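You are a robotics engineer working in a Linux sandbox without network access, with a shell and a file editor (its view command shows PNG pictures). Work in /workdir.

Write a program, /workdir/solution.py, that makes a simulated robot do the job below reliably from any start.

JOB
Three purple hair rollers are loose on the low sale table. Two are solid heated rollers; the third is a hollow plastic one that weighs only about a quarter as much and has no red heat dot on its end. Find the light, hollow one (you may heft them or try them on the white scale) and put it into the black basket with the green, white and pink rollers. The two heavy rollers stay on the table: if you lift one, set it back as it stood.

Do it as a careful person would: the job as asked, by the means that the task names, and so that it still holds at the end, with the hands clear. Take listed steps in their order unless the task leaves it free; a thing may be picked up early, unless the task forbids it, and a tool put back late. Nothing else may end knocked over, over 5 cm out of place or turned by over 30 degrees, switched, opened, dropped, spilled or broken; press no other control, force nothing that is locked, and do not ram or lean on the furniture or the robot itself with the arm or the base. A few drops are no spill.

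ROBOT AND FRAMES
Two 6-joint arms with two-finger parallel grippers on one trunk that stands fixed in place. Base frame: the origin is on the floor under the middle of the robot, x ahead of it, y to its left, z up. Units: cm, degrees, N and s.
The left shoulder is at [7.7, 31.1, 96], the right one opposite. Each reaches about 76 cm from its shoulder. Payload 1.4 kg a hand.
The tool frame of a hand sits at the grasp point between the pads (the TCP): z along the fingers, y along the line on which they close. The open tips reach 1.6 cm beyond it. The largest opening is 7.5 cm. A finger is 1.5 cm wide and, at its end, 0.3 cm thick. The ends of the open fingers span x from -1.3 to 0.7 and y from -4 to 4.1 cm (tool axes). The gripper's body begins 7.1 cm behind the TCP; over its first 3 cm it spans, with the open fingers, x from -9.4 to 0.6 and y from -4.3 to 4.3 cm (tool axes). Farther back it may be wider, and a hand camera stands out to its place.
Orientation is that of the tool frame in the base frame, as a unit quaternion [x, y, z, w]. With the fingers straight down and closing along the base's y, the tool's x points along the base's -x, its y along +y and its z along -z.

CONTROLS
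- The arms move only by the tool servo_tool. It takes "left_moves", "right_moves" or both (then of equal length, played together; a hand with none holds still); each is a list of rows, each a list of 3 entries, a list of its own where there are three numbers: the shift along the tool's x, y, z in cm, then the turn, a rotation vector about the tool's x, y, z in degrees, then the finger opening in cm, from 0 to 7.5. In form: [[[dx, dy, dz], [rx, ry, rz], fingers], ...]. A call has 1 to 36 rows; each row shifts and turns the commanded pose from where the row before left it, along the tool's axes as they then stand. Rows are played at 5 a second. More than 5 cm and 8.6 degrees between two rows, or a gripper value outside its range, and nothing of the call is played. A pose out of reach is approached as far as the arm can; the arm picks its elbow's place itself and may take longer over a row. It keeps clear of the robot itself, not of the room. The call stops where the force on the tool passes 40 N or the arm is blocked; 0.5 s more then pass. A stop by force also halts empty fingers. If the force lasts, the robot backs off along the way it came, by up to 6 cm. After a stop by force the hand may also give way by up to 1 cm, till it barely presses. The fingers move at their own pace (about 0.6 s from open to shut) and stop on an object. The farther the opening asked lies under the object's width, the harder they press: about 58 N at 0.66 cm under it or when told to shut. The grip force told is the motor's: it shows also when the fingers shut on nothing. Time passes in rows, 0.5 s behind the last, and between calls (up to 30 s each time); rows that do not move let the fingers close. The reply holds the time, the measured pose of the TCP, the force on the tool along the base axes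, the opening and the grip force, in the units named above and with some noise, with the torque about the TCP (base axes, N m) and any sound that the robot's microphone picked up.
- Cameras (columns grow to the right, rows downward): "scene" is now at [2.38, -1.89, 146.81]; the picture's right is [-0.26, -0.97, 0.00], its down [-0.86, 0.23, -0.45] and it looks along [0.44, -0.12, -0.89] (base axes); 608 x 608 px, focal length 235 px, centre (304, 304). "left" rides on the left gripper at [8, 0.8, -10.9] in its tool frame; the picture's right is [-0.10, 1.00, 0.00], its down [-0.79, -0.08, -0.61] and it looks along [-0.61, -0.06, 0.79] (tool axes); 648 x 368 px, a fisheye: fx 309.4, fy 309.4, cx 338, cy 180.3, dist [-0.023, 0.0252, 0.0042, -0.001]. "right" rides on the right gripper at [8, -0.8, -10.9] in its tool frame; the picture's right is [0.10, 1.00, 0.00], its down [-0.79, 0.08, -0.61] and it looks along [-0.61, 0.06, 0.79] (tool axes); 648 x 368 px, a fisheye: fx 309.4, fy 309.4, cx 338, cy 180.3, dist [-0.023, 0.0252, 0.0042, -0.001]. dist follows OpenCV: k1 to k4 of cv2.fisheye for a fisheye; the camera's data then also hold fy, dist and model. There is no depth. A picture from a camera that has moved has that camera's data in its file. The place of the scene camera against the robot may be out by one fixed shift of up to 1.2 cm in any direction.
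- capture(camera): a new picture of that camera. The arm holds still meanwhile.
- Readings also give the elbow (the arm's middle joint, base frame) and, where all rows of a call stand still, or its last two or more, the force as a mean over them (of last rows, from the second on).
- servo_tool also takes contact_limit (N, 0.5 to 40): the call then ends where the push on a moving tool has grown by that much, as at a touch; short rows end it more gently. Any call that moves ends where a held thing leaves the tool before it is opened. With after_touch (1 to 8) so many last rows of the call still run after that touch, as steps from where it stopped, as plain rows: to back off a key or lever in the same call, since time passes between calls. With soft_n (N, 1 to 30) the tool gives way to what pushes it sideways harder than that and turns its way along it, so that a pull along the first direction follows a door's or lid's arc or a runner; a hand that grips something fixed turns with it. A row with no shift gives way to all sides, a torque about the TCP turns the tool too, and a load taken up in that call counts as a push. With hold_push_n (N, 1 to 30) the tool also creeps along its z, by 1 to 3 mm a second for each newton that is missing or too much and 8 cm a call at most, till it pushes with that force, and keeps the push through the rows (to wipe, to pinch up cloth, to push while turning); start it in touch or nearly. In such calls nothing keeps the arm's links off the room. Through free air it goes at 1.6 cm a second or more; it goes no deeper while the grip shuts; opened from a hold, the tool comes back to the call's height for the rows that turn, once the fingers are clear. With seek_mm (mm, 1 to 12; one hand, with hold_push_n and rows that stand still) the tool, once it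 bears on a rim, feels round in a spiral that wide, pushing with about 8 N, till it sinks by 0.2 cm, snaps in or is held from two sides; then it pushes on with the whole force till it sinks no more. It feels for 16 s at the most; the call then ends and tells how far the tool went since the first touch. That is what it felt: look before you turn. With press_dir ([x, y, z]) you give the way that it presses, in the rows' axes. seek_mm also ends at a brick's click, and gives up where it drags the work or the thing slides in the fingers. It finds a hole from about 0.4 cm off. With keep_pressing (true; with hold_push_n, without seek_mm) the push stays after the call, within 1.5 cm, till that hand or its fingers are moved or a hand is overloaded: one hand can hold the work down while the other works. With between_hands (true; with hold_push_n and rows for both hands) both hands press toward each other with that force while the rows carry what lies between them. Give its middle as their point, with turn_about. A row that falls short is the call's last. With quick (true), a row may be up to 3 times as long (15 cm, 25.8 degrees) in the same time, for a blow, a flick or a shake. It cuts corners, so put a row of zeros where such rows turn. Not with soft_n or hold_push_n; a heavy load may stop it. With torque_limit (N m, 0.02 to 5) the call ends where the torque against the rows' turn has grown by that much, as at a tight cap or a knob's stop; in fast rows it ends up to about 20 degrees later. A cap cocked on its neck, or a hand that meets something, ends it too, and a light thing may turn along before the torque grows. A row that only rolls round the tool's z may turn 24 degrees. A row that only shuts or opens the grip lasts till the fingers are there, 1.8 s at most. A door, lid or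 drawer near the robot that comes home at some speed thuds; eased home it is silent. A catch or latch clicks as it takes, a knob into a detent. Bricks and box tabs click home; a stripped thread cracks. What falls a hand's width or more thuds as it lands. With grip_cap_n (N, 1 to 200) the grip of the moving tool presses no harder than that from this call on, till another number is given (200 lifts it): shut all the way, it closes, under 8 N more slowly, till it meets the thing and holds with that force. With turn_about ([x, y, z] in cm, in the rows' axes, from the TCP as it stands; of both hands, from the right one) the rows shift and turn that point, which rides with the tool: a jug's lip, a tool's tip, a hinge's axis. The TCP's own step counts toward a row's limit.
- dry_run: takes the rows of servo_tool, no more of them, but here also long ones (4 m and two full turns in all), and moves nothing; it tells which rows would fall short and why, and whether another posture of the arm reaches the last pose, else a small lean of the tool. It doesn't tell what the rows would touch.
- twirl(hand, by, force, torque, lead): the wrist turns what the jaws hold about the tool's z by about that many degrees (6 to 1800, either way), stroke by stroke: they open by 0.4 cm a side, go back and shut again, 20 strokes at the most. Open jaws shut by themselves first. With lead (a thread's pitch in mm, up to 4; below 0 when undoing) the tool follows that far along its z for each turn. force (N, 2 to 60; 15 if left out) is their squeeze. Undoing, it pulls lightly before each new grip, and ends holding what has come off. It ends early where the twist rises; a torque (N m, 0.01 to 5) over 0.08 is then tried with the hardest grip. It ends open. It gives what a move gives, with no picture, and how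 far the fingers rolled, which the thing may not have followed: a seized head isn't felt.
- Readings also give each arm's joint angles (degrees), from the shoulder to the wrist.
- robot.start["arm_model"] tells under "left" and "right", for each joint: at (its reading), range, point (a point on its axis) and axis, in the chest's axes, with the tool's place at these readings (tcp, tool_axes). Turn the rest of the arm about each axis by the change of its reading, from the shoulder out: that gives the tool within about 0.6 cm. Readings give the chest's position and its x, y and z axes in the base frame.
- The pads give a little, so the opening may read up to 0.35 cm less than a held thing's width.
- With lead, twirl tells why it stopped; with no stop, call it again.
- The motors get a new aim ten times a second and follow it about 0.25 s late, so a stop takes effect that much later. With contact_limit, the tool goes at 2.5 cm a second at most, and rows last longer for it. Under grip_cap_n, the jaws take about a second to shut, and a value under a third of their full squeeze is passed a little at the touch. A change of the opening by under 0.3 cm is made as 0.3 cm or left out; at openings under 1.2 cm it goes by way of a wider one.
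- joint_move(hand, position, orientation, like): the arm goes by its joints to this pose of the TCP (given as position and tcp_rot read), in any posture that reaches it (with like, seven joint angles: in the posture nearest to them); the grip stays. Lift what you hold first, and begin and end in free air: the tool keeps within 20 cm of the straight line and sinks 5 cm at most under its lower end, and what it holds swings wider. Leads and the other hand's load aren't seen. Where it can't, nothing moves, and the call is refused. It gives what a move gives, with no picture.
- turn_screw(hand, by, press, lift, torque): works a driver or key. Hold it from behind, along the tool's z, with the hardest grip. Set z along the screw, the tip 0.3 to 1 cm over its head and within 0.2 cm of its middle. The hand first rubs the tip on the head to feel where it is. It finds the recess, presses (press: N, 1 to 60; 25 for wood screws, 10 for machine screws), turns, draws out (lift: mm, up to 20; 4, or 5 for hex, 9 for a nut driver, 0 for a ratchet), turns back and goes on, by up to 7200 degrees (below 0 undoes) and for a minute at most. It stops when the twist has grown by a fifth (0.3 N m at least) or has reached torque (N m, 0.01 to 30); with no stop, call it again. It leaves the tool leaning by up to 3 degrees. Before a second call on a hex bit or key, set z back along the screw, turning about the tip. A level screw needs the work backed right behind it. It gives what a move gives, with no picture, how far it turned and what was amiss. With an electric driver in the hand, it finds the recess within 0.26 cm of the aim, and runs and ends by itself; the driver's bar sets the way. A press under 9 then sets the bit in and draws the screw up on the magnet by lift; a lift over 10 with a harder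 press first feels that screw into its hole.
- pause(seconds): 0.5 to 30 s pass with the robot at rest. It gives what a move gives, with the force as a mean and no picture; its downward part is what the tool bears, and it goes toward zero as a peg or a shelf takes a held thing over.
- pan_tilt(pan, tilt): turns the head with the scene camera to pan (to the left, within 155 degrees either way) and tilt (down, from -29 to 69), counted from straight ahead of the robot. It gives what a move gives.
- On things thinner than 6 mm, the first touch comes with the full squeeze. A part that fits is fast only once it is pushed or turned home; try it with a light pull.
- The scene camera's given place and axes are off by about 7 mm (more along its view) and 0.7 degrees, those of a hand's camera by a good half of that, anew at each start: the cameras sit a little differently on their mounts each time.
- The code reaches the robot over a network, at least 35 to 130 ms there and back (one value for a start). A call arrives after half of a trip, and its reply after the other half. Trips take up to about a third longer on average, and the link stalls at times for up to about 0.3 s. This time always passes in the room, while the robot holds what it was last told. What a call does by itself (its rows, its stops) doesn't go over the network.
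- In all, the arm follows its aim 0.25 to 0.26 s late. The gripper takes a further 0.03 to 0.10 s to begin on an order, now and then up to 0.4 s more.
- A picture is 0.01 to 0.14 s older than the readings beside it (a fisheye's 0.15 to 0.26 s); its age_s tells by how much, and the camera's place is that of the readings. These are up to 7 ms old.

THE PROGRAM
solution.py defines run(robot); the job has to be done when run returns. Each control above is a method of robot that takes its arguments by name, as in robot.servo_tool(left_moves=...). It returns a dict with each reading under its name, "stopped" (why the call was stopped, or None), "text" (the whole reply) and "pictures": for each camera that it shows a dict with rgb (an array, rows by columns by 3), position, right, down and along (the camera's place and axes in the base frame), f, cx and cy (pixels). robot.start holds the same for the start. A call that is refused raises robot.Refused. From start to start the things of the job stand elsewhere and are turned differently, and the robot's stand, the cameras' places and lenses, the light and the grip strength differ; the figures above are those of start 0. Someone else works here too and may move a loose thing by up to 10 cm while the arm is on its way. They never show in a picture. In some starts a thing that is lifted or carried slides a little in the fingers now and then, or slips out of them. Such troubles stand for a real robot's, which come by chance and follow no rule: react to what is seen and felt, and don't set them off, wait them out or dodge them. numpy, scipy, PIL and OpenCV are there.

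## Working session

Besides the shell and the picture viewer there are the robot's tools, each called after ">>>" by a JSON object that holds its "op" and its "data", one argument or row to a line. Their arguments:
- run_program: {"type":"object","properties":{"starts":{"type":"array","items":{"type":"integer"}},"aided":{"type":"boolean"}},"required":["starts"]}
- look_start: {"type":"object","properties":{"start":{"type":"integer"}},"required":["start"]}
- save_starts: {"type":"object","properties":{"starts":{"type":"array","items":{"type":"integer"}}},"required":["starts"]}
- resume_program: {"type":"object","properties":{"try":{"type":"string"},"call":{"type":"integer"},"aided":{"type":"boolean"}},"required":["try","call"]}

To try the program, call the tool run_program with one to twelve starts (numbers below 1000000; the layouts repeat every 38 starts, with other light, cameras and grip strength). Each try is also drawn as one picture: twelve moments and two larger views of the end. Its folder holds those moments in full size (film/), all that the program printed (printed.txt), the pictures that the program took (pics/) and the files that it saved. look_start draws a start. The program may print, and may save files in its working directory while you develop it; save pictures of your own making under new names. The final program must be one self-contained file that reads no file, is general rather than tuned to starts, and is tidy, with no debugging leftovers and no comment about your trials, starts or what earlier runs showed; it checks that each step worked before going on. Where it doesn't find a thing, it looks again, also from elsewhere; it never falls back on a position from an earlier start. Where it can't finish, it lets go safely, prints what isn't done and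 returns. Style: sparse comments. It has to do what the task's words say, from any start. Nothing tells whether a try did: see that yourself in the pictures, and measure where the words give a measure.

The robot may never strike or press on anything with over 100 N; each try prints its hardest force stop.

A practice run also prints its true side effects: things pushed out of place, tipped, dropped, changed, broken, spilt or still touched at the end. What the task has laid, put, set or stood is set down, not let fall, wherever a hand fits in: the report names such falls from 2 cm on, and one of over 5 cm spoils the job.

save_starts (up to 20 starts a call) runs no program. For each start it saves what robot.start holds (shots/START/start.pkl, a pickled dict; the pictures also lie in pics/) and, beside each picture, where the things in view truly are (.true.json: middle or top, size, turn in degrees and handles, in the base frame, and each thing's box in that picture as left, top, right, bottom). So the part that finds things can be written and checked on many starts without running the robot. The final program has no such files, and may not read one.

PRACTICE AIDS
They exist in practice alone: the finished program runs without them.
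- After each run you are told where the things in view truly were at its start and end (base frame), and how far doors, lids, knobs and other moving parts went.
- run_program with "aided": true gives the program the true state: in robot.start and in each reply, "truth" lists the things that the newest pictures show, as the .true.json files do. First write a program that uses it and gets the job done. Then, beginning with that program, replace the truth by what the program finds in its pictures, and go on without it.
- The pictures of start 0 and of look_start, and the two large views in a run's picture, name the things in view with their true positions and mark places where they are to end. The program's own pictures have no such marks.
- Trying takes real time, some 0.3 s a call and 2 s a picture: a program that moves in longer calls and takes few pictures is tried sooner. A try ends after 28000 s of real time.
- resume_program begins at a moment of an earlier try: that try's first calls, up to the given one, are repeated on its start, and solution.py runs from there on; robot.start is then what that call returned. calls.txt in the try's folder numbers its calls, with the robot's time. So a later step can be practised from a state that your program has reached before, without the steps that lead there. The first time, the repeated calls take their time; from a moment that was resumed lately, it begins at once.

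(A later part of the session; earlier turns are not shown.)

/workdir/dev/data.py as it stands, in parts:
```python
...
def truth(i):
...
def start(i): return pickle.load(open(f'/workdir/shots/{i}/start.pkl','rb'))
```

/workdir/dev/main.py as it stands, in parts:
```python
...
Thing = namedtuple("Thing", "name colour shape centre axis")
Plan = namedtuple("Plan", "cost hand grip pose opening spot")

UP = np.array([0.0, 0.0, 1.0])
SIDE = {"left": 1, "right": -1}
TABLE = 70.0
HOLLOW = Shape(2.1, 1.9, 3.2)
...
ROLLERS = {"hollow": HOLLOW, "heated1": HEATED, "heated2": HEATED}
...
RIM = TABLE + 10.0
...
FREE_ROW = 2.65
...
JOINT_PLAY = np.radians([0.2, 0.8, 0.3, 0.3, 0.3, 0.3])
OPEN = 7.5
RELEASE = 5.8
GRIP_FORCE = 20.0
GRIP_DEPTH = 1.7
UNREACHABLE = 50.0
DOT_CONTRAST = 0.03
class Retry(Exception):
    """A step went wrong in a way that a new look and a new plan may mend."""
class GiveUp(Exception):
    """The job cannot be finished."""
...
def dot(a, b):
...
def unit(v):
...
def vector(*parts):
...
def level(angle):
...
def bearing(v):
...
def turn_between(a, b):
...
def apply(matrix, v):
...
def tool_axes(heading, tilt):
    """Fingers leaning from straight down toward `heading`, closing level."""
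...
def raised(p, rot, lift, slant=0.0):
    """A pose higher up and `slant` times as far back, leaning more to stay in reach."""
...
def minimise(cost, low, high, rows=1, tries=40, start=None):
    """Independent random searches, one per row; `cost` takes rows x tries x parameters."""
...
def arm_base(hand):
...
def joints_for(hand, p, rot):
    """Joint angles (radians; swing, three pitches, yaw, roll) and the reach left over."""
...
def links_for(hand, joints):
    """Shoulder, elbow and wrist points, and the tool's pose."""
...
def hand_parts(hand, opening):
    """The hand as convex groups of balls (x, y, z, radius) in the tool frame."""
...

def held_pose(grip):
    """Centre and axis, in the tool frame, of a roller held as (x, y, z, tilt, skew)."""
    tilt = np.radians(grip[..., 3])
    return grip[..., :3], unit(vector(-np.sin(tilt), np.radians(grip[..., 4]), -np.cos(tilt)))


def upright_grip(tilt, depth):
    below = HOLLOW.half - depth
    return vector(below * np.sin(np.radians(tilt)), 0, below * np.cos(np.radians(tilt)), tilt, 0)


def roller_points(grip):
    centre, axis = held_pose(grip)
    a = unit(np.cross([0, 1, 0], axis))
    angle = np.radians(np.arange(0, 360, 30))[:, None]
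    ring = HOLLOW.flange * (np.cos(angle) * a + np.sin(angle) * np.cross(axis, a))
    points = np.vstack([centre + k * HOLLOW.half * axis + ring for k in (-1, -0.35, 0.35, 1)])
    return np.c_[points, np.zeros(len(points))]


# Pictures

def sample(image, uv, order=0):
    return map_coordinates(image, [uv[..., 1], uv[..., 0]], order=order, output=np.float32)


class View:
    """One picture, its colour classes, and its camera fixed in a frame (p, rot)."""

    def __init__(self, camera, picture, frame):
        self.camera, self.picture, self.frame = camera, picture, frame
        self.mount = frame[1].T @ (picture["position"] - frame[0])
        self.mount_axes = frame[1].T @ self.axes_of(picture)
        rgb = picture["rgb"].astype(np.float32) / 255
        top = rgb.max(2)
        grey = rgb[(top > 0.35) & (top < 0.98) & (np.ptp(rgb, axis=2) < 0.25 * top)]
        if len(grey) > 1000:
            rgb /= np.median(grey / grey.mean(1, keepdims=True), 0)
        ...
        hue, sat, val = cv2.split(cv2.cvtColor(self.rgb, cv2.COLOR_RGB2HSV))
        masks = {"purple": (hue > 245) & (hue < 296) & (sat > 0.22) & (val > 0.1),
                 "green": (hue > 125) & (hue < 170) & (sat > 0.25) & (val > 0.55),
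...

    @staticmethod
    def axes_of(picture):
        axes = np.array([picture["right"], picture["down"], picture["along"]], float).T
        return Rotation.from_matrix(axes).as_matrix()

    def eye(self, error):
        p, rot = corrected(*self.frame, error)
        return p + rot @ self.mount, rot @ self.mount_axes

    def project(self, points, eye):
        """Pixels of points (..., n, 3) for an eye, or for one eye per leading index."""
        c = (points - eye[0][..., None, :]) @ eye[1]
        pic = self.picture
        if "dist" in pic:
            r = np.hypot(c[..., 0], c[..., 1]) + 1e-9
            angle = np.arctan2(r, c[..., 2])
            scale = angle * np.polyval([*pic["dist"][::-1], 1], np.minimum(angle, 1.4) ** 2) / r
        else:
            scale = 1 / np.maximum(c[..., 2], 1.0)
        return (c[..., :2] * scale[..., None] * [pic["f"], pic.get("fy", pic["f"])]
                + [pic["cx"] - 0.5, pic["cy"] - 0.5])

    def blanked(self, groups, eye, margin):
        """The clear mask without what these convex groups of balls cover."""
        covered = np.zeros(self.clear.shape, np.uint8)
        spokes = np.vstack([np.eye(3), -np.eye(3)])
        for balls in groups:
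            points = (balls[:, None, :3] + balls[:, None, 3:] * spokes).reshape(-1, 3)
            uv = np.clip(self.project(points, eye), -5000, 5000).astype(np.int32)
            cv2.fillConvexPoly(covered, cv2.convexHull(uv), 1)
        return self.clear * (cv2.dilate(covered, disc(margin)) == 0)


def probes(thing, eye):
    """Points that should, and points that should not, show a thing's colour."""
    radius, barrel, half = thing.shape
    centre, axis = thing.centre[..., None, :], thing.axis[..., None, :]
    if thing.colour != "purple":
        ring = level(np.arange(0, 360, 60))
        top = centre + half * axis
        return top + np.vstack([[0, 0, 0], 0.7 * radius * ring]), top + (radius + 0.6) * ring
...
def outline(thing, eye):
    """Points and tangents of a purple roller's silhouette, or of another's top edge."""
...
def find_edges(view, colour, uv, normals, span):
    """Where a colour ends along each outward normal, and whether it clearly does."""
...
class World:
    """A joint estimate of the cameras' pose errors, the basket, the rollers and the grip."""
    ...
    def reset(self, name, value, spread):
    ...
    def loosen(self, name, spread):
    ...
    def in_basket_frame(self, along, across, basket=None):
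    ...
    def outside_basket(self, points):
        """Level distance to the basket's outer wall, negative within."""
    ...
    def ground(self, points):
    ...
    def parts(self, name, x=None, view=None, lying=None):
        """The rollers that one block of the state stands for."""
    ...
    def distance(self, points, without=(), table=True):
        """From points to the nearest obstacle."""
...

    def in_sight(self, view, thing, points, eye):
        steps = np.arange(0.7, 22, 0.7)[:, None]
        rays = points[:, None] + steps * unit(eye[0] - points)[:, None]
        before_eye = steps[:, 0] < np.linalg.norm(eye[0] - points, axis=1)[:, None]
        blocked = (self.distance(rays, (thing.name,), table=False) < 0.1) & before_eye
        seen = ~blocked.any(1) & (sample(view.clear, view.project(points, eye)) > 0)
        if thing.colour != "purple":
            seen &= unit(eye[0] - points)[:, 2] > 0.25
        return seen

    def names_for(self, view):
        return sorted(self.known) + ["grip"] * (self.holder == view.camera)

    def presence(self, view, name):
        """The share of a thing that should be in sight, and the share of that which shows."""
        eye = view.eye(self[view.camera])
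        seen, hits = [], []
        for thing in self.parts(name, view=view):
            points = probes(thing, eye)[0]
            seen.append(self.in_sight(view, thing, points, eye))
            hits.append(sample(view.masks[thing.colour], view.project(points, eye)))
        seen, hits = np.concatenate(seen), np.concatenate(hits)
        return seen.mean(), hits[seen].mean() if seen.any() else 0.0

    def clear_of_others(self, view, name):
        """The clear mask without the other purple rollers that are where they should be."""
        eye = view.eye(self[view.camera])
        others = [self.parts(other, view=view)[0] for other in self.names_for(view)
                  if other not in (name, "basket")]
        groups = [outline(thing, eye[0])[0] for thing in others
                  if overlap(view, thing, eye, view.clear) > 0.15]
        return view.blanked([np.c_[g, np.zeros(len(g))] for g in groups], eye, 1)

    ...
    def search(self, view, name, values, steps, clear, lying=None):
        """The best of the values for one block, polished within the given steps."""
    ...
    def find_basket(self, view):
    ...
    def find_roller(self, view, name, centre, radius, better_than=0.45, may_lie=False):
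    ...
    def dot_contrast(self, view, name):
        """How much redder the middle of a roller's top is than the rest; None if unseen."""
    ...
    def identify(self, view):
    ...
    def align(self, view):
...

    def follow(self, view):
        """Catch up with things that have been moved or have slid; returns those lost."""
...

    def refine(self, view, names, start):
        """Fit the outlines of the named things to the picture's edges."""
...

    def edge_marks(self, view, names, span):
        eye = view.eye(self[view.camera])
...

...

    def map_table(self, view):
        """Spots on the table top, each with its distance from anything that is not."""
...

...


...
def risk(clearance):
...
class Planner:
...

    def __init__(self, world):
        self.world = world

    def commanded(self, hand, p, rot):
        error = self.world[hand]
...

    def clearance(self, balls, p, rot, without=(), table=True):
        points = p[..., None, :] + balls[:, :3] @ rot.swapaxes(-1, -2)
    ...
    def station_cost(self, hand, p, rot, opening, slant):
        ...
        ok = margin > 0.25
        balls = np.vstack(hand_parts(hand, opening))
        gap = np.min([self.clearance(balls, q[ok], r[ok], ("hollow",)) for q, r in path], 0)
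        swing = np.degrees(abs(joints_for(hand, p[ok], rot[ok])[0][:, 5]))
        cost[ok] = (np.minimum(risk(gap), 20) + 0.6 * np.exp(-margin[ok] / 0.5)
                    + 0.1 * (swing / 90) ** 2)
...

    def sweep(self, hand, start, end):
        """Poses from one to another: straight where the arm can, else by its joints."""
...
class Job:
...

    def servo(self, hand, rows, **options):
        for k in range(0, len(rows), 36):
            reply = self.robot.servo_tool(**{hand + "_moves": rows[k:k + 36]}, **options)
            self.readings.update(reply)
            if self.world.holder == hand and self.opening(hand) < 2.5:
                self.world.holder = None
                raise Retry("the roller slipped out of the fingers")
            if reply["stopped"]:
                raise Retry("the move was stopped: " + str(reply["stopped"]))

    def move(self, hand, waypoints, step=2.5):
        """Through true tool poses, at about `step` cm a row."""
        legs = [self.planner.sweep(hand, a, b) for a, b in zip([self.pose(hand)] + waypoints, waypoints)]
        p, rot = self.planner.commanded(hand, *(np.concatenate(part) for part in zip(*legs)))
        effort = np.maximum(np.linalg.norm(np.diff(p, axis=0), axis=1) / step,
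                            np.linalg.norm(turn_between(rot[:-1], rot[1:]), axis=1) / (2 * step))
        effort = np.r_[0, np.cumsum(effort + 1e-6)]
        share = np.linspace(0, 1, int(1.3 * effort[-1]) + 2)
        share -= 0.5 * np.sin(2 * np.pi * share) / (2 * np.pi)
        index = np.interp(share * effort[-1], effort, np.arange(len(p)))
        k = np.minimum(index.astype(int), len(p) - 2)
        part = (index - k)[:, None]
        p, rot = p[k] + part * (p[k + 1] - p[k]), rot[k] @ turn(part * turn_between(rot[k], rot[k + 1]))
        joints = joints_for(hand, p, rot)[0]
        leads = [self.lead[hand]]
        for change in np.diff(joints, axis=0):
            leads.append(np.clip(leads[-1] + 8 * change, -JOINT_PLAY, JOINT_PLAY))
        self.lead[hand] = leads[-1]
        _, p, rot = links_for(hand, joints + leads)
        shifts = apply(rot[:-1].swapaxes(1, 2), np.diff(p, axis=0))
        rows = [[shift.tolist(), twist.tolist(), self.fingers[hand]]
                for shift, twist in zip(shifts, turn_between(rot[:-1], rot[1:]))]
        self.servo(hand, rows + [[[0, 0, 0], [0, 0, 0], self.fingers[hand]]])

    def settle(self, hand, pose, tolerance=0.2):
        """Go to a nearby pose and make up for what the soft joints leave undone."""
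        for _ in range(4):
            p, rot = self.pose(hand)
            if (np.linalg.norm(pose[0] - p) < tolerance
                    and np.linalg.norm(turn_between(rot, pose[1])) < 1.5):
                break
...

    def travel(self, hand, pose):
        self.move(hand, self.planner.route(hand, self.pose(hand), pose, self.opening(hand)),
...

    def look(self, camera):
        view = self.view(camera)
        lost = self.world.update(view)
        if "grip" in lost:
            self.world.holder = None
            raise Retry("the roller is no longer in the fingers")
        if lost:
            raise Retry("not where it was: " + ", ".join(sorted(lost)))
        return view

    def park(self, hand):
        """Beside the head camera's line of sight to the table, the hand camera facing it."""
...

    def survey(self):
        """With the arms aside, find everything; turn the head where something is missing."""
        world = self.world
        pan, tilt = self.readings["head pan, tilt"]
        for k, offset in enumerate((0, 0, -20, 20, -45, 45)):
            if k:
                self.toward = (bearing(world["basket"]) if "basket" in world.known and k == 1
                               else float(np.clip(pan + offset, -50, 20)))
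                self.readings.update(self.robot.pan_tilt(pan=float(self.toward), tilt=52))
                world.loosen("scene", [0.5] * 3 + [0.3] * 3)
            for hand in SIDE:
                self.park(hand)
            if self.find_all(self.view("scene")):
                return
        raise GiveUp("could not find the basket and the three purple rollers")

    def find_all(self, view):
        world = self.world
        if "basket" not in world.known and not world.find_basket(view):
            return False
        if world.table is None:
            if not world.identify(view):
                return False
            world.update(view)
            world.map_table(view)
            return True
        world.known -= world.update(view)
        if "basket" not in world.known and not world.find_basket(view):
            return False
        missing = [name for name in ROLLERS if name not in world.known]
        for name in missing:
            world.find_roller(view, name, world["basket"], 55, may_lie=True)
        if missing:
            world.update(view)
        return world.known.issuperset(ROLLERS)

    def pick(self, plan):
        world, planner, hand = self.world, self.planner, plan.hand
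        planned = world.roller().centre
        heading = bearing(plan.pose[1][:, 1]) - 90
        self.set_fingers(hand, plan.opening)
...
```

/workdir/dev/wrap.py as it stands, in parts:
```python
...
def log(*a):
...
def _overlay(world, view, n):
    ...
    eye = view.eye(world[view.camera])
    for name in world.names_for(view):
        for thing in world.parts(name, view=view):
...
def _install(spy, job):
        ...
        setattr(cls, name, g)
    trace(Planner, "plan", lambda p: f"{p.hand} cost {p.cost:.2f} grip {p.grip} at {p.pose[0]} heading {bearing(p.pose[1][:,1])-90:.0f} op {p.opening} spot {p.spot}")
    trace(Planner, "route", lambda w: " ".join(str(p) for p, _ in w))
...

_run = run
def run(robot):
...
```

View /workdir/pics/a.png

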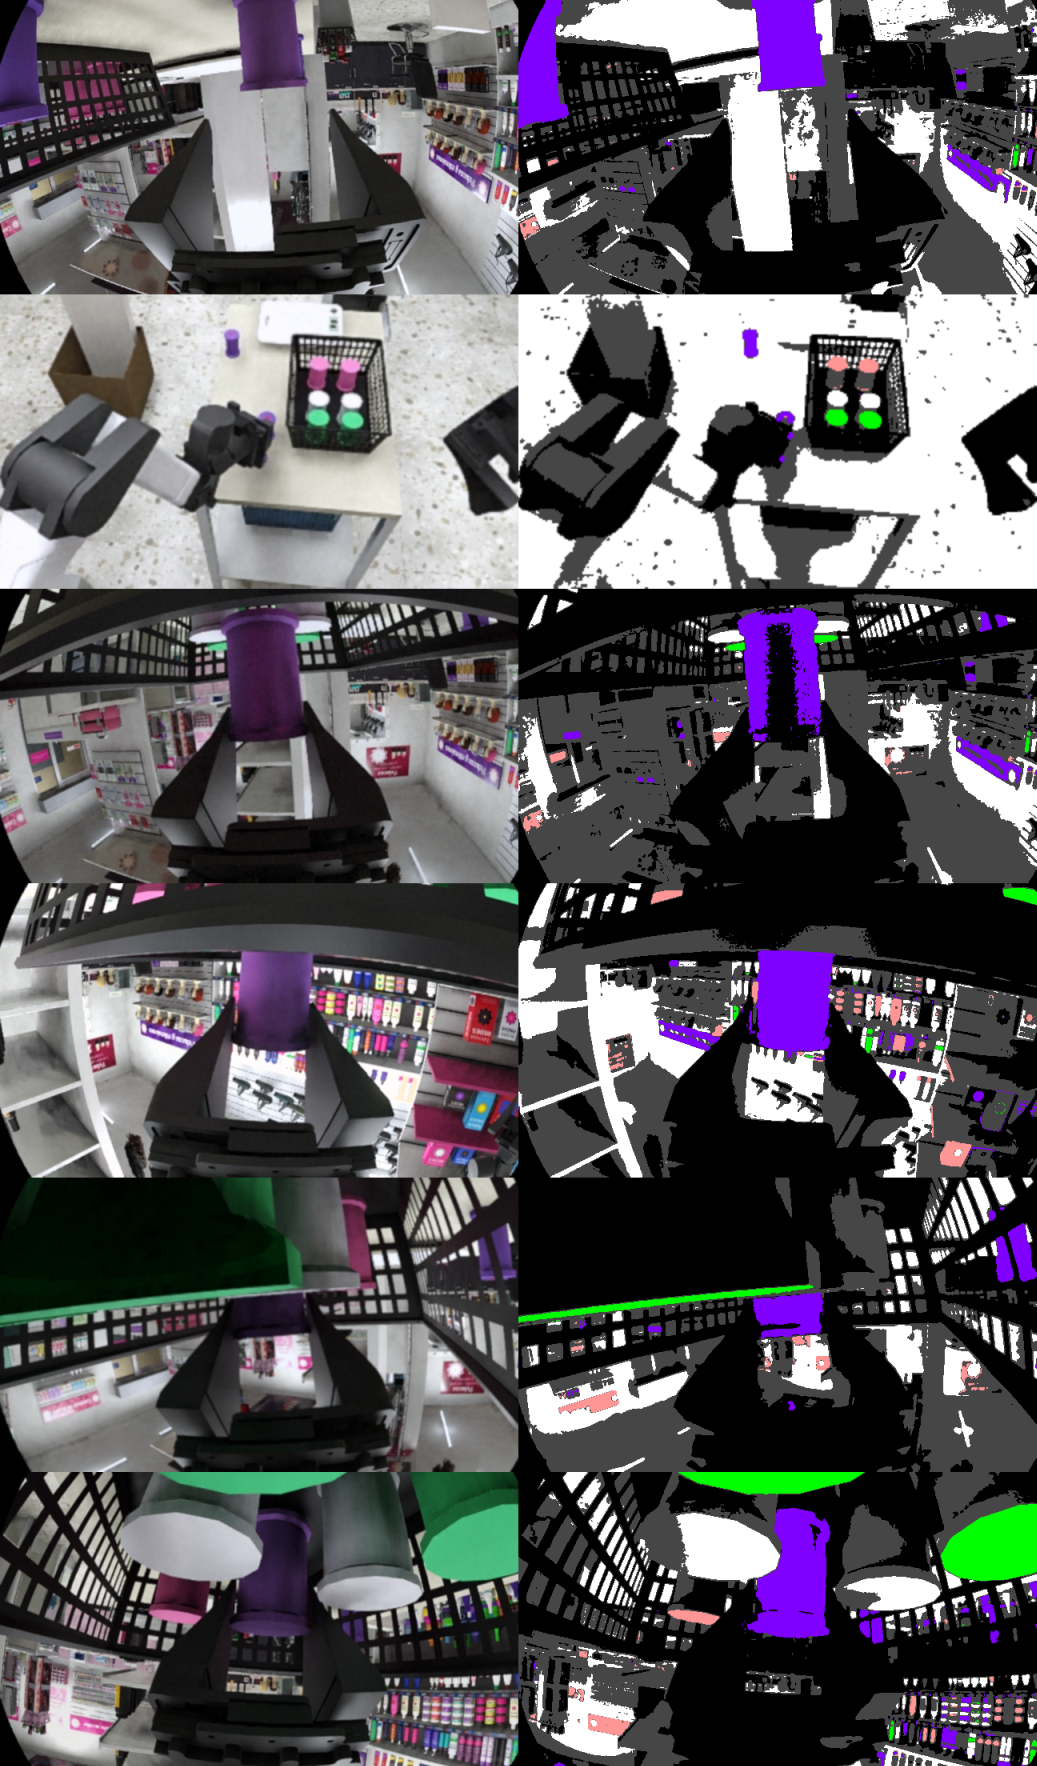

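```bash
cd /workdir/dev; cp main.py main_v1.py; python - <<'E'
s=open('main.py').read()
def rep(a,b):
    global s
    assert s.count(a)==1,(s.count(a),a)
    s=s.replace(a,b)
def between(a,b,new):
    global s
    i=s.index(a); j=s.index(b,i) if b else len(s)
    s=s[:i]+new+s[j:]
rep('Plan = namedtuple("Plan", "cost hand grip pose opening spot")','Pick = namedtuple("Pick", "cost hand grip heading opening")')
rep('RELEASE = 5.8\n','SLACK = 1.6\n')
between('def held_pose(grip):','def roller_points','''def held_pose(grip):
    """Centre and axis, in the tool frame, of a roller held as (x, y, z, tilt, skew)."""
    tilt, skew = np.radians(grip[..., 3]), np.radians(grip[..., 4])
    return grip[..., :3], vector(-np.sin(tilt) * np.cos(skew), np.sin(skew), -np.cos(tilt) * np.cos(skew))


def by_ends(grip):
    return abs(grip[..., 4]) > 45


def held_width(grip):
    return 2 * np.where(by_ends(grip), HOLLOW.half, HOLLOW.flange)


def release_opening(grip):
    return float(min(held_width(grip).max() + SLACK, OPEN))


def resting_tilt(grip):
    """The tool's tilt at which the held roller stands or lies flat."""
    return grip[..., 3] - 90 * (grip[..., 3] > 80)


def grip_choices(lying):
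    """Families of grips on a roller at rest, each with what it costs in safety."""
    def family(tilts, above, turned, skew):
        return vector(above * np.sin(np.radians(tilts)), 0, above * np.cos(np.radians(tilts)),
                      tilts + turned, skew)

    if lying:
        tilts = np.arange(0, 57, 4.0)
        return [(family(tilts, 0.6, 90 - skew, skew), 0.002 * tilts) for skew in (0, 90)]
    tilts, depths = (a.ravel() for a in np.meshgrid(np.arange(-4, 73, 3.0), [GRIP_DEPTH, 1.1, 0.5]))
    return [(family(tilts, HOLLOW.half - depths, 0, 0), 0.4 * (GRIP_DEPTH - depths) ** 2 + 0.002 * abs(tilts))]


''')
rep('a = unit(np.cross([0, 1, 0], axis))','a = unit(np.cross([1, 0, 0] if by_ends(grip) else [0, 1, 0], axis))')
rep('''"purple": (hue > 245) & (hue < 296) & (sat > 0.22) & (val > 0.1),''','''"purple": (hue > 240) & (hue < np.where(val < 0.6, 312, 296)) & (sat > 0.22) & (val > 0.08),''')
between('    def in_sight(self, view','    def clear_of_others','''    def in_sight(self, view, thing, points, eye):
        steps = np.arange(0.7, 22, 0.5)
        rays = points[:, None] + steps[:, None] * unit(eye[0] - points)[:, None]
        before_eye = steps < np.linalg.norm(eye[0] - points, axis=1)[:, None]
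        blocked = self.distance(rays, (thing.name,), table=False) < np.minimum(0.1 * steps, 0.6)
        seen = ~(blocked & before_eye).any(1) & (sample(view.clear, view.project(points, eye)) > 0)
        if thing.colour != "purple":
            seen &= unit(eye[0] - points)[:, 2] > 0.25
        return seen

    def presence(self, view, name):
        """The shares of a thing that are in sight, that show its colour and that show another."""
        eye = view.eye(self[view.camera])
        shares = []
        for thing in self.parts(name, view=view):
            points = probes(thing, eye)[0]
            seen, uv = self.in_sight(view, thing, points, eye), view.project(points, eye)
            hit = sample(view.masks[thing.colour], uv) > 0
            other = ~hit & ((sample(view.masks["bright"], uv) > 0) | (name == "basket"))
            shares.append([seen.mean(), (seen & hit).mean(), (seen & other).mean()])
        return np.mean(shares, 0)

    def absent(self, view, name):
        seen, shown, other = self.presence(view, name)
        return other > 0.35 and other > 0.55 * seen

    def misfits(self, view, name):
        """Whether a purple roller's outline is in sight and yet runs off the picture's edges."""
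        _, _, _, seen, found = self.trace(view, self.parts(name, view=view)[0], 3)
        return seen.sum() >= 14 and found.sum() < 0.4 * seen.sum()

''')
rep('''        others = [self.parts(other, view=view)[0] for other in self.names_for(view)
                  if other not in (name, "basket")]
''','''        others = [self.parts(other)[0] for other in self.known - {name, "basket"}]
''')
between('    def follow(self, view):','    def refine(','''    def measure_grip(self, view):
        """Fit how the roller sits in the fingers; False if it cannot be made out."""
        if self.misfits(view, "grip"):
            steps = np.array([0.6, 0.1, 0.6, 10, 1])
            values = self["grip"] + 1.5 * steps * self.rng.normal(size=(2000, 5))
            best, score = self.search(view, "grip", values, steps, view.clear)
            if score < 0.4:
                return False
            self.reset("grip", best, 2 * steps)
        self.loosen("grip", [0.3, 0.1, 0.3, 3, 1])
        self.refine(view, ["grip"], self[view.camera])
        return not self.misfits(view, "grip")

''')
between('    def edge_marks(self','    def map_table','''    def trace(self, view, thing, span):
        """Outline points, their normals and edges in the picture, and which are seen and found."""
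        eye = view.eye(self[view.camera])
        points, tangents = outline(thing, eye[0])
        uv = view.project(points, eye)
        normals = unit(view.project(points + 0.05 * tangents, eye) - uv)[:, ::-1] * [1, -1]
        normals *= np.sign(dot(normals, uv - uv.mean(0)))[:, None]
        edges, found = find_edges(view, thing.colour, uv, normals, span)
        seen = self.in_sight(view, thing, points, eye)
        return points, normals, edges, seen, seen & found

    def edge_marks(self, view, names, span):
        marks = []
        for name in names:
            for k, thing in enumerate(self.parts(name, view=view)):
                points, normals, edges, _, good = self.trace(view, thing, span)
                if good.sum() >= 6:
                    marks.append((name, k, thing.axis, points[good] - thing.centre, normals[good], edges[good]))
        return marks

    def update(self, view):
        """Take in a picture; things that it should show but does not are forgotten and returned."""
        for name in self.known:
            self.loosen(name, [0.1, 0.1, 0.3])
        block = self.at[view.camera]
        expected, rough = self[view.camera], self.align(view)
        self.x[block] = rough
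        lost = {name for name in self.known if self.absent(view, name)}
        self.known -= lost
        self.x[block] = expected
        self.refine(view, sorted(self.known), rough)
        return lost

''')
between('    @staticmethod\n    def pose_for','    def sweep(','''    @staticmethod
    def pick_pose(centre, heading, grip):
        rot = tool_axes(heading, resting_tilt(grip))
        return centre - apply(rot, grip[..., :3]), rot

    def picks(self, hand, centres, grips, opening, around=None, span=115):
        """For each row of resting places and grips: the best heading and its cost."""
        centres, grips = centres.reshape(-1, 1, 3), grips.reshape(-1, 1, 5)
        around = bearing(centres.mean((0, 1)) - arm_base(hand)) if around is None else around

        def cost(x):
            return self.station_cost(hand, *self.pick_pose(centres, x[..., 0], grips), opening, 1.0)

        best, costs = minimise(cost, [around - span], [around + span], max(len(centres), len(grips)), 14)
        return best[:, 0], costs + risk((opening - held_width(grips[:, 0])) / 2 + 0.6)

    def square_heading(self, hand, grip):
        """The heading nearest to straight out that suits a grip on the lying roller."""
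        radial = bearing(self.world.roller().centre - arm_base(hand))
        return radial + (self.world["hollow"][2] + grip[4] - radial + 90) % 180 - 90

    def put_pose(self, place, grip):
        """The tool's pose at a place (along and across the basket, heading, drop, lean)."""
        foot = self.world.in_basket_frame(place[..., 0], place[..., 1])
        rot = tool_axes(place[..., 2], resting_tilt(grip) + place[..., 4])
        rise = np.minimum(abs(apply(rot, held_pose(grip)[1])[..., 2]), 1)
        height = (self.world.ground(foot) + place[..., 3]
                  + HOLLOW.half * rise + HOLLOW.flange * np.sqrt(1 - rise ** 2))
        return foot + height[..., None] * UP - apply(rot, grip[..., :3]), rot

    def puts(self, hand, grips, spots=None, tries=40):
        """For each row of grips and table spots: the best place and its cost. No spots: the basket."""
        world, grips = self.world, grips.reshape(-1, 1, 5)
        upright = not by_ends(grips).any() and grips[..., 3].max() <= 80
        lean = 50 if by_ends(grips).any() else 14
        if spots is None:
            middle = vector([FREE_ROW], 0, bearing(world["basket"] - arm_base(hand)), 0, 0)
            span = np.array([1.5, 5, 115, 1.2 if upright else 3.5, lean])
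        else:
            offset, yaw = spots - world["basket"] * [1, 1, 0], world["basket"][2]
            middle = vector(offset @ level(yaw), offset @ level(yaw + 90), bearing(spots - arm_base(hand)), 0, 0)
            span = np.array([1, 1, 115, 0, lean])

        def tidied(x):
            return vector(x[..., 0], x[..., 1], x[..., 2], np.maximum(x[..., 3], 0),
                          x[..., 4] - np.clip(x[..., 4], -6, 6))

        def cost(x):
            place = tidied(x)
            p, rot = self.put_pose(place, grips)
            centre, axis = held_pose(grips)
            room = np.min([world.distance(p + apply(rot, centre + k * axis), ("hollow",), table=False)
                           for k in (-1.8, 1.8)], 0) - HOLLOW.flange
            return (self.station_cost(hand, p, rot, release_opening(grips), 0.0) + 0.7 * risk(room)
                    + 0.4 * place[..., 3] + 0.2 * place[..., 3] ** 2
                    + 0.008 * place[..., 4] ** 2 * ~by_ends(grips))

        best, costs = minimise(cost, (middle - span)[:, None], (middle + span)[:, None],
                               max(len(grips), len(middle)), tries)
        return tidied(best), costs

    def plan(self, relay_cost):
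        """The next pick; also rates the table spots at which the roller could change hands."""
        world, roller = self.world, self.world.roller()
        lying = "hollow" in world.lying
        picks, finals, direct = [], [], []
        for hand in SIDE:
            for grips, grip_costs in grip_choices(lying):
                limits = (self.square_heading(hand, grips[0]), 0) if lying else ()
                options = [(*self.picks(hand, roller.centre, grips, opening, *limits), opening)
                           for opening in {OPEN, release_opening(grips)}]
                for k, put_cost in enumerate(self.puts(hand, grips)[1]):
                    headings, costs, opening = min(options, key=lambda option: option[1][k])
                    picks.append(Pick(costs[k] + grip_costs[k], hand, grips[k], headings[k], opening))
                    direct.append(picks[-1]._replace(cost=picks[-1].cost + put_cost))
                    finals.append(picks[-1]._replace(cost=grip_costs[k] + put_cost))

        def cheapest(options, count):
            return sorted(options, key=lambda option: option.cost)[:count]

        spots, inset = world.table
        free = world.distance(spots + (TABLE + 2) * UP, ("hollow",), table=False) > 4
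        free &= world.outside_basket(spots + RIM * UP) > 3
        self.spots, relayed = spots[free], []
        if free.any():
            centres = self.spots + roller.centre[2] * UP
            self.onward = np.min([self.picks(final.hand, centres, final.grip, OPEN)[1] + final.cost
                                  for final in cheapest(finals, 4)], 0)
            self.onward += (relay_cost + 1.5 * np.exp(-inset[free] / 3)
                            + 0.004 * np.linalg.norm(centres - roller.centre, axis=1))
            for hand in SIDE:
                for pick in cheapest([pick for pick in picks if pick.hand == hand], 3):
                    costs = self.puts(hand, pick.grip, self.spots, 16)[1] + self.onward
                    relayed.append(pick._replace(cost=pick.cost + costs.min()))
        return cheapest(direct + relayed, 1)[0]

    def place(self, hand, basket=True, table=True):
        """Where best to set the roller down as it is held now, and at what cost."""
        grip, options = self.world["grip"], []
        if basket:
            options.append(self.puts(hand, grip, None, 600))
        if table and len(self.spots):
            places, costs = self.puts(hand, grip, self.spots, 24)
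            options.append((places, costs + np.minimum(self.onward, 10)))
        if not options:
            return None, UNREACHABLE
        places, costs = (np.concatenate(part) for part in zip(*options))
        return places[costs.argmin()], costs.min()

''')
rep('''    def __init__(self, world):
        self.world = world
''','''    def __init__(self, world):
        self.world = world
        self.spots, self.onward = np.zeros((0, 3)), np.zeros(0)
''')
between('    def servo(self, hand','    def travel(','''    def servo(self, hand, rows, **options):
        for k in range(0, len(rows), 36):
            reply = self.robot.servo_tool(**{hand + "_moves": rows[k:k + 36]}, **options)
            self.readings.update(reply)
            if reply["stopped"]:
                self.lead[hand] = np.zeros(6)
            if self.world.holder == hand and self.opening(hand) < 2.5:
                self.world.holder = None
                raise Retry("the roller slipped out of the fingers")
            if reply["stopped"]:
                raise Retry("the move was " + reply["stopped"])

    def move(self, hand, waypoints, step=2.5, start=None):
        """Through true tool poses at about `step` cm a row, leading each joint by its play."""
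        legs = [self.planner.sweep(hand, a, b) for a, b in zip([start or self.pose(hand)] + waypoints, waypoints)]
        p, rot = self.planner.commanded(hand, *(np.concatenate(part) for part in zip(*legs)))
        effort = np.maximum(np.linalg.norm(np.diff(p, axis=0), axis=1) / step,
                            np.linalg.norm(turn_between(rot[:-1], rot[1:]), axis=1) / (2 * step))
        effort = np.r_[0, np.cumsum(effort + 1e-6)]
        share = np.linspace(0, 1, int(1.3 * effort[-1]) + 4)
        share -= 0.6 * np.sin(2 * np.pi * share) / (2 * np.pi)
        joints = np.array([np.interp(share * effort[-1], effort, joint) for joint in joints_for(hand, p, rot)[0].T]).T
        leads = [self.lead[hand]]
        for change in np.diff(joints, axis=0):
            leads.append(np.clip(leads[-1] + 8 * change, -JOINT_PLAY, JOINT_PLAY))
        self.lead[hand] = leads[-1]
        _, p, rot = links_for(hand, joints + leads)
        shifts = apply(rot[:-1].swapaxes(1, 2), np.diff(p, axis=0))
        rows = [[shift.tolist(), twist.tolist(), self.fingers[hand]]
                for shift, twist in zip(shifts, turn_between(rot[:-1], rot[1:]))]
        self.servo(hand, rows + [[[0, 0, 0], [0, 0, 0], self.fingers[hand]]])

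    def step(self, hand, pose):
        """A short, slow move; it is taken back if the hand is held up."""
        before = self.pose(hand)
        if np.linalg.norm(pose[0] - before[0]) > 8 or np.linalg.norm(turn_between(before[1], pose[1])) > 18:
            raise Retry("the hand is too far from its aim")
        self.move(hand, [pose], 0.8)
        if self.pose(hand)[0][2] - pose[0][2] > 1.5:
            self.move(hand, [before], 0.8, start=pose)
            raise Retry("something is in the hand's way")

    def descend(self, hand, target, lifts, slant, watch=()):
        """Down to `target()`; each step also makes up for the last, so the joints need not reverse."""
        for _ in range(3):
            for lift in lifts:
                self.step(hand, raised(*target(), lift, slant))
                self.look(hand, watch)
            miss = self.pose(hand)[0] - target()[0]
            if abs(miss[2]) < 0.35 and np.hypot(miss[0], miss[1]) < 0.55:
                return
            lifts = (0,) if miss[2] > 0.2 else (2.2, 0.9, 0)
        if np.linalg.norm(miss) > 0.9:
            raise Retry("the hand does not get to its aim")

    def withdraw(self, hand):
        """Straight up, till the hand and what it holds are above everything on the table."""
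        p, rot = self.pose(hand)
        balls = self.planner.carried(hand, self.opening(hand))
        lift = RIM + 0.5 - (p[2] + balls[:, :3] @ rot[2] - balls[:, 3]).min()
        if lift > 0.5:
            self.move(hand, [self.planner.within_reach(hand, *raised(p, rot, part))
                             for part in np.arange(lift, 0, -3)[::-1]], 1.0)

''')
rep('''        balls = np.vstack(hand_parts(hand, opening))
        if self.world.holder == hand:
            balls = np.vstack([balls, roller_points(self.world["grip"])])
''','''        balls = self.carried(hand, opening)
''')
rep('''    def clearance(self, balls''','''    def carried(self, hand, opening):
        held = [roller_points(self.world["grip"])] if self.world.holder == hand else []
        return np.vstack(hand_parts(hand, opening) + held)

    def clearance(self, balls''')
between('    def look(self, camera):','    def park(','''    def look(self, camera, watch=()):
        """Take in a new picture and make sure that it shows things where they were."""
        view = self.view(camera)
        if self.world.holder == camera and self.world.misfits(view, "grip"):
            raise Retry("the roller has slid in the fingers")
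        lost = self.world.update(self.without_load(view))
        lost |= {name for name in watch if self.world.misfits(view, name)}
        if lost:
            self.world.known -= lost
            raise Retry("not where it was: " + ", ".join(sorted(lost)))
        return view

    def without_load(self, view):
        if self.world.holder == view.camera:
            balls = roller_points(self.world["grip"])
            balls[:, :3] = view.frame[0] + balls[:, :3] @ view.frame[1].T
            view.clear = view.blanked([balls], view.eye(np.zeros(6)), 8)
        return view

''')
between('    def survey(self):',None,'''    def survey(self):
        """With the free hands aside, find everything; look from elsewhere for what is missing."""
        world = self.world
        pan, tilt = self.readings["head pan, tilt"]
        for k, offset in enumerate((0, 0, -20, 20, -40, 40)):
            if k:
                if "basket" in world.known:
                    self.toward = float(np.clip(bearing(world["basket"]) + offset / 3, -50, 10))
                    pan = self.toward
                self.readings.update(self.robot.pan_tilt(pan=float(pan + offset), tilt=52))
                world.loosen("scene", [0.5] * 3 + [0.3] * 3)
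            for hand in SIDE:
                if hand != world.holder:
                    self.park(hand)
            if any(self.find_all(self.without_load(self.view(camera))) for camera in ("scene", *SIDE)[:3 if world.table else 1]):
                return
        raise GiveUp("could not find the basket and the three purple rollers")

    def find_all(self, view):
        world = self.world
        wanted = {"basket", *ROLLERS} - ({"hollow"} if world.holder else set())
        if world.table:
            world.update(view)
        found_before = set(world.known)
        if "basket" not in world.known and not world.find_basket(view):
            return False
        if not world.table and not world.identify(view):
            return False
        for name in sorted(wanted - world.known):
            world.find_roller(view, name, world["basket"], 50, may_lie=True)
        if world.known != found_before:
            world.update(view)
        if not world.table and world.known == wanted:
            world.map_table(view)
        return world.known == wanted

    def pick(self, plan):
        world, planner, hand = self.world, self.planner, plan.hand
        heading = plan.heading

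        def target():
            square = "hollow" in world.lying
            return planner.pick_pose(world.roller().centre,
                                     planner.square_heading(hand, plan.grip) if square else heading, plan.grip)

        self.set_fingers(hand, plan.opening)
        self.travel(hand, raised(*planner.pick_pose(world.roller().centre, heading, plan.grip),
                                 TABLE + 12.5 - world.roller().centre[2] - np.linalg.norm(plan.grip[:3]), 1.0))
        self.look("scene")
        contrast = world.dot_contrast(self.look(hand, ["hollow"]), "hollow")
        if contrast is not None and contrast > 3 * DOT_CONTRAST:
            world.table = None
            raise Retry("this roller has a red dot")
        heading = planner.picks(hand, world.roller().centre, plan.grip, plan.opening, heading, 8)[0][0]
        self.descend(hand, target, (6, 3.5, 1.2, 0)["hollow" not in world.lying:], 1.0, ["hollow"])
        p, rot = self.pose(hand)
        grip = np.r_[rot.T @ (world.roller().centre - p) * [1, 0, 1], plan.grip[3:]]
        self.set_fingers(hand, 0)
        if abs(self.opening(hand) - held_width(grip)) > 0.8:
            raise Retry("the fingers did not close on the roller")
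        world.reset("grip", grip, [0.1, 0.3, 0.1, 1, 1])
        world.known.discard("hollow")
        world.holder = hand
        self.move(hand, [planner.within_reach(hand, *raised(*self.pose(hand), 2.8))], 0.8)

    def check_grip(self, hand):
        view = self.view(hand)
        if not self.world.measure_grip(view):
            raise Retry("cannot make out how the roller sits in the fingers")
        return view

    def put(self, hand, basket=True):
        world, planner = self.world, self.planner

        def target():
            return planner.put_pose(place, world["grip"])

        self.check_grip(hand)
        table = True
        for _ in range(3):
            place, cost = planner.place(hand, basket, table)
            if cost > UNREACHABLE / 2:
                raise Retry("there is no way to set the roller down as it is held")
            basket = world.outside_basket(world.in_basket_frame(place[0], place[1])) < 0
            table = not basket
            lifts = (8.8, 7.3, 3.5, 1.2, 0) if basket else (2.8, 1.2, 0)
            above = planner.within_reach(hand, *raised(*target(), lifts[0]))
            p, rot = self.pose(hand)
            if np.linalg.norm(above[0] - p) < 2.5 and np.linalg.norm(turn_between(rot, above[1])) < 8:
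                break
            self.travel(hand, above)
            self.look("scene")
            self.take_in(self.check_grip(hand))
        self.descend(hand, target, lifts[1:], 0.0)
        self.let_go(hand)

    def let_go(self, hand):
        world = self.world
        p, rot = self.pose(hand)
        centre, axis = held_pose(world["grip"])
        world.holder = None
        world.reset("hollow", [*(p + rot @ centre)[:2], bearing(rot @ axis)], [0.7, 0.7, 10])
        world.known.add("hollow")
        world.lying -= {"hollow"}
        if abs(rot[2] @ axis) < 0.5:
            world.lying.add("hollow")
        self.set_fingers(hand, release_opening(world["grip"]))
        self.withdraw(hand)

    def back_off(self):
        for hand in SIDE:
            if hand != self.world.holder and self.fingers[hand] == 0 and self.opening(hand) > 1:
                self.set_fingers(hand, min(self.opening(hand) + SLACK, OPEN))
            self.withdraw(hand)

    def delivered(self):
        return self.world.outside_basket(self.world.roller().centre) < -1

    def do(self):
        world = self.world
        puts, troubled = 0, False
        for _ in range(12):
            try:
                if troubled:
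                    self.back_off()
                self.survey()
                if not world.holder:
                    if self.delivered():
                        return
                    for hand in SIDE:
                        self.look(hand)
                    plan = self.planner.plan(0.3 + puts)
                    if plan.cost > UNREACHABLE / 2:
                        raise GiveUp("the hollow roller is out of reach")
                    self.pick(plan)
                self.put(world.holder)
                puts, troubled = puts + 1, False
            except Retry as trouble:
                print("Trying again:", trouble)
                troubled = True
        raise GiveUp("the hollow roller is still not in the basket")

    def stand_down(self):
        """Leave whatever is held on the table and take the hands away."""
        for action in (self.back_off, lambda: self.world.holder and self.put(self.world.holder, basket=False),
                       lambda: [self.park(hand) for hand in SIDE if hand != self.world.holder]):
            try:
                action()
            except (Retry, self.robot.Refused) as trouble:
                print("While standing down:", trouble)


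def run(robot):
    job = Job(robot)
    try:
        job.do()
        print("Done: the hollow roller is in the basket.")
    except (GiveUp, robot.Refused) as trouble:
        job.stand_down()
        print("Not done:", trouble)
''')
rep('''        view = self.view(camera)
        if self.world.holder == camera and self.world.misfits(view, "grip"):
            raise Retry("the roller has slid in the fingers")
        lost =''','''        view = self.view(camera)
        if self.world.holder == camera and self.world.misfits(view, "grip"):
            raise Retry("the roller has slid in the fingers")
        return self.take_in(view, watch)

    def take_in(self, view, watch=()):
        lost =''')
open('main.py','w').write(s)
w=open('wrap.py').read()
w=w.replace("for name in world.names_for(view):","for name in sorted(world.known) + ['grip'] * (world.holder == view.camera):")
i=w.index('    trace(Planner, "plan"'); j=w.index('_run = run')
w=w[:i]+'''    trace(Planner, "plan", lambda p: f"{p.hand} cost {p.cost:.2f} grip {p.grip} heading {p.heading:.0f} op {p.opening}")
    trace(Planner, "route", lambda w: " ".join(str(p) for p, _ in w))
    trace(Planner, "place", lambda r: f"{r[0]} cost {r[1]:.2f}")
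    trace(World, "dot_contrast", lambda r: r is not None and f"{r:.3f}")
    trace(World, "measure_grip", lambda r: f"{r} {job.world['grip']}")
    for name in ("pick", "put", "survey", "back_off", "let_go"):
        trace(Job, name)
    move = Job.move
    def mv(self, hand, waypoints, *a, **k):
        move(self, hand, waypoints, *a, **k)
        p, rot = self.pose(hand)
        gap = self.planner.clearance(np.vstack(hand_parts(hand, self.opening(hand))), p[None], rot[None], ("hollow",))[0]
        log(f"   miss {p - waypoints[-1][0]} {np.linalg.norm(turn_between(rot, waypoints[-1][1])):.1f} gap {gap:.2f}")
    Job.move = mv
    misfits = World.misfits
    def mf(self, view, name):
        _, _, _, seen, found = self.trace(view, self.parts(name, view=view)[0], 3)
        log(f"   fit {name} {found.sum()}/{seen.sum()}")
        r = misfits(self, view, name)
        if r: _overlay(self, view, spy.n)
        return r
    World.misfits = mf
    absent = World.absent
    def ab(self, view, name):
        p = self.presence(view, name)
        if p[2] > 0.2: log(f"   presence {name} {p}")
        return absent(self, view, name)
    World.absent = ab
    import builtins
    global print
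    def print(*a):
        log("PRINT", *a); builtins.print(*[str(x)[:150] for x in a])

'''+w[j:]
open('wrap.py','w').write(w)
E
cat > t10.py <<'E'
import main as M, numpy as np, time, sys, pickle
from data import *
np.set_printoptions(suppress=True,precision=1,linewidth=160)
class Fake:
    def __init__(s,st): s.start=st
    def capture(s,camera): return {'pictures':{camera:s.start['pictures'][camera]}}
def setup(i):
    st=start(i);T=truth(i); j=M.Job(Fake(st)); w=j.world
    w.reset('basket',[*T['basket'][:2],np.degrees(T['basket'][2])],[1,1,1]); w.known={'basket',*M.ROLLERS}
    w.reset('hollow',[*T['light'][:2],0],[1,1,1])
    for n,c in zip(('heated1','heated2'),T['heavy']): w.reset(n,[*c[:2],0],[1,1,1])
    v=j.view('scene'); v.clear[:]=1
    w.map_table(v)
    return j,w,T
def chain(j,w):
    out=''
    for k in range(3):
        t=time.time(); p=j.planner.plan(0.3+k); t1=time.time()-t
        w.reset('grip',p.grip,[1]*5)
        pl,c=j.planner.place(p.hand)
        out+=f' | {p.hand[0]} c={p.cost:.2f} tilt {p.grip[3]:.0f}/{p.grip[4]:.0f} d {3.2-np.linalg.norm(p.grip[:3]):.1f} op {p.opening} {t1:.0f}s -> {pl} {c:.2f}'
        if p.cost>25: break
        f=w.in_basket_frame(pl[0],pl[1])
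        if w.outside_basket(f)<0: break
        w.reset('hollow',[f[0],f[1],pl[2]+p.grip[4]],[1,1,1])
    return out
if __name__=='__main__':
  for i in map(int,sys.argv[1:]) if len(sys.argv)>1 else range(38):
    j,w,T=setup(i)
    print(i,chain(j,w),flush=True)
E
OMP_NUM_THREADS=1 timeout 550 python t10.py 0 1 2 4 9 17 23 28
```

```text
0  | l c=1.74 tilt 56/0 d 0.5 op 7.5 4s -> [  3.1  -0.1 -13.4   0.    0. ] 0.87
1  | l c=2.21 tilt 47/0 d 1.7 op 7.5 6s -> [ -5.6 -17.7 -28.9   0.    0. ] 2.00 | r c=1.56 tilt 41/0 d 1.1 op 7.5 6s -> [ 3.3 -1.  20.   0.   1.5] 1.19
2  | l c=2.54 tilt 62/0 d 1.1 op 7.5 3s -> [ 14.1  15.3 -29.1   0.   -2. ] 2.35 | r c=1.53 tilt 44/0 d 1.1 op 7.5 4s -> [ 2.2  0.5 28.1  0.   0.5] 1.14
4  | l c=2.84 tilt 56/0 d 1.7 op 7.5 5s -> [-18.8  17.4 -40.    0.   -0.8] 2.45 | r c=1.96 tilt 44/0 d 1.1 op 7.5 5s -> [ 2.5 -0.4 11.4  0.8  0. ] 1.63
9  | l c=2.72 tilt 62/0 d 0.5 op 5.800000000000001 3s -> [  2.2   0.3 -67.8   0.1   0. ] 1.10
17  | l c=3.10 tilt 62/0 d 1.7 op 7.5 2s -> [-16.5  13.5 -31.    0.   -3. ] 2.35 | r c=1.45 tilt 38/0 d 1.1 op 7.5 3s -> [ 3.1  1.5 11.4  0.   0. ] 0.78
23  | l c=4.32 tilt 68/0 d 0.5 op 7.5 2s -> [-17.   16.1 -49.    0.   -3.5] 2.72 | r c=2.04 tilt 53/0 d 1.1 op 7.5 3s -> [ 2.9 -0.  18.   0.9  0. ] 1.77
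28  | r c=0.89 tilt 41/0 d 1.1 op 7.5 4s -> [  2.7  -0.  -96.7   0.   -2.4] 0.48
```

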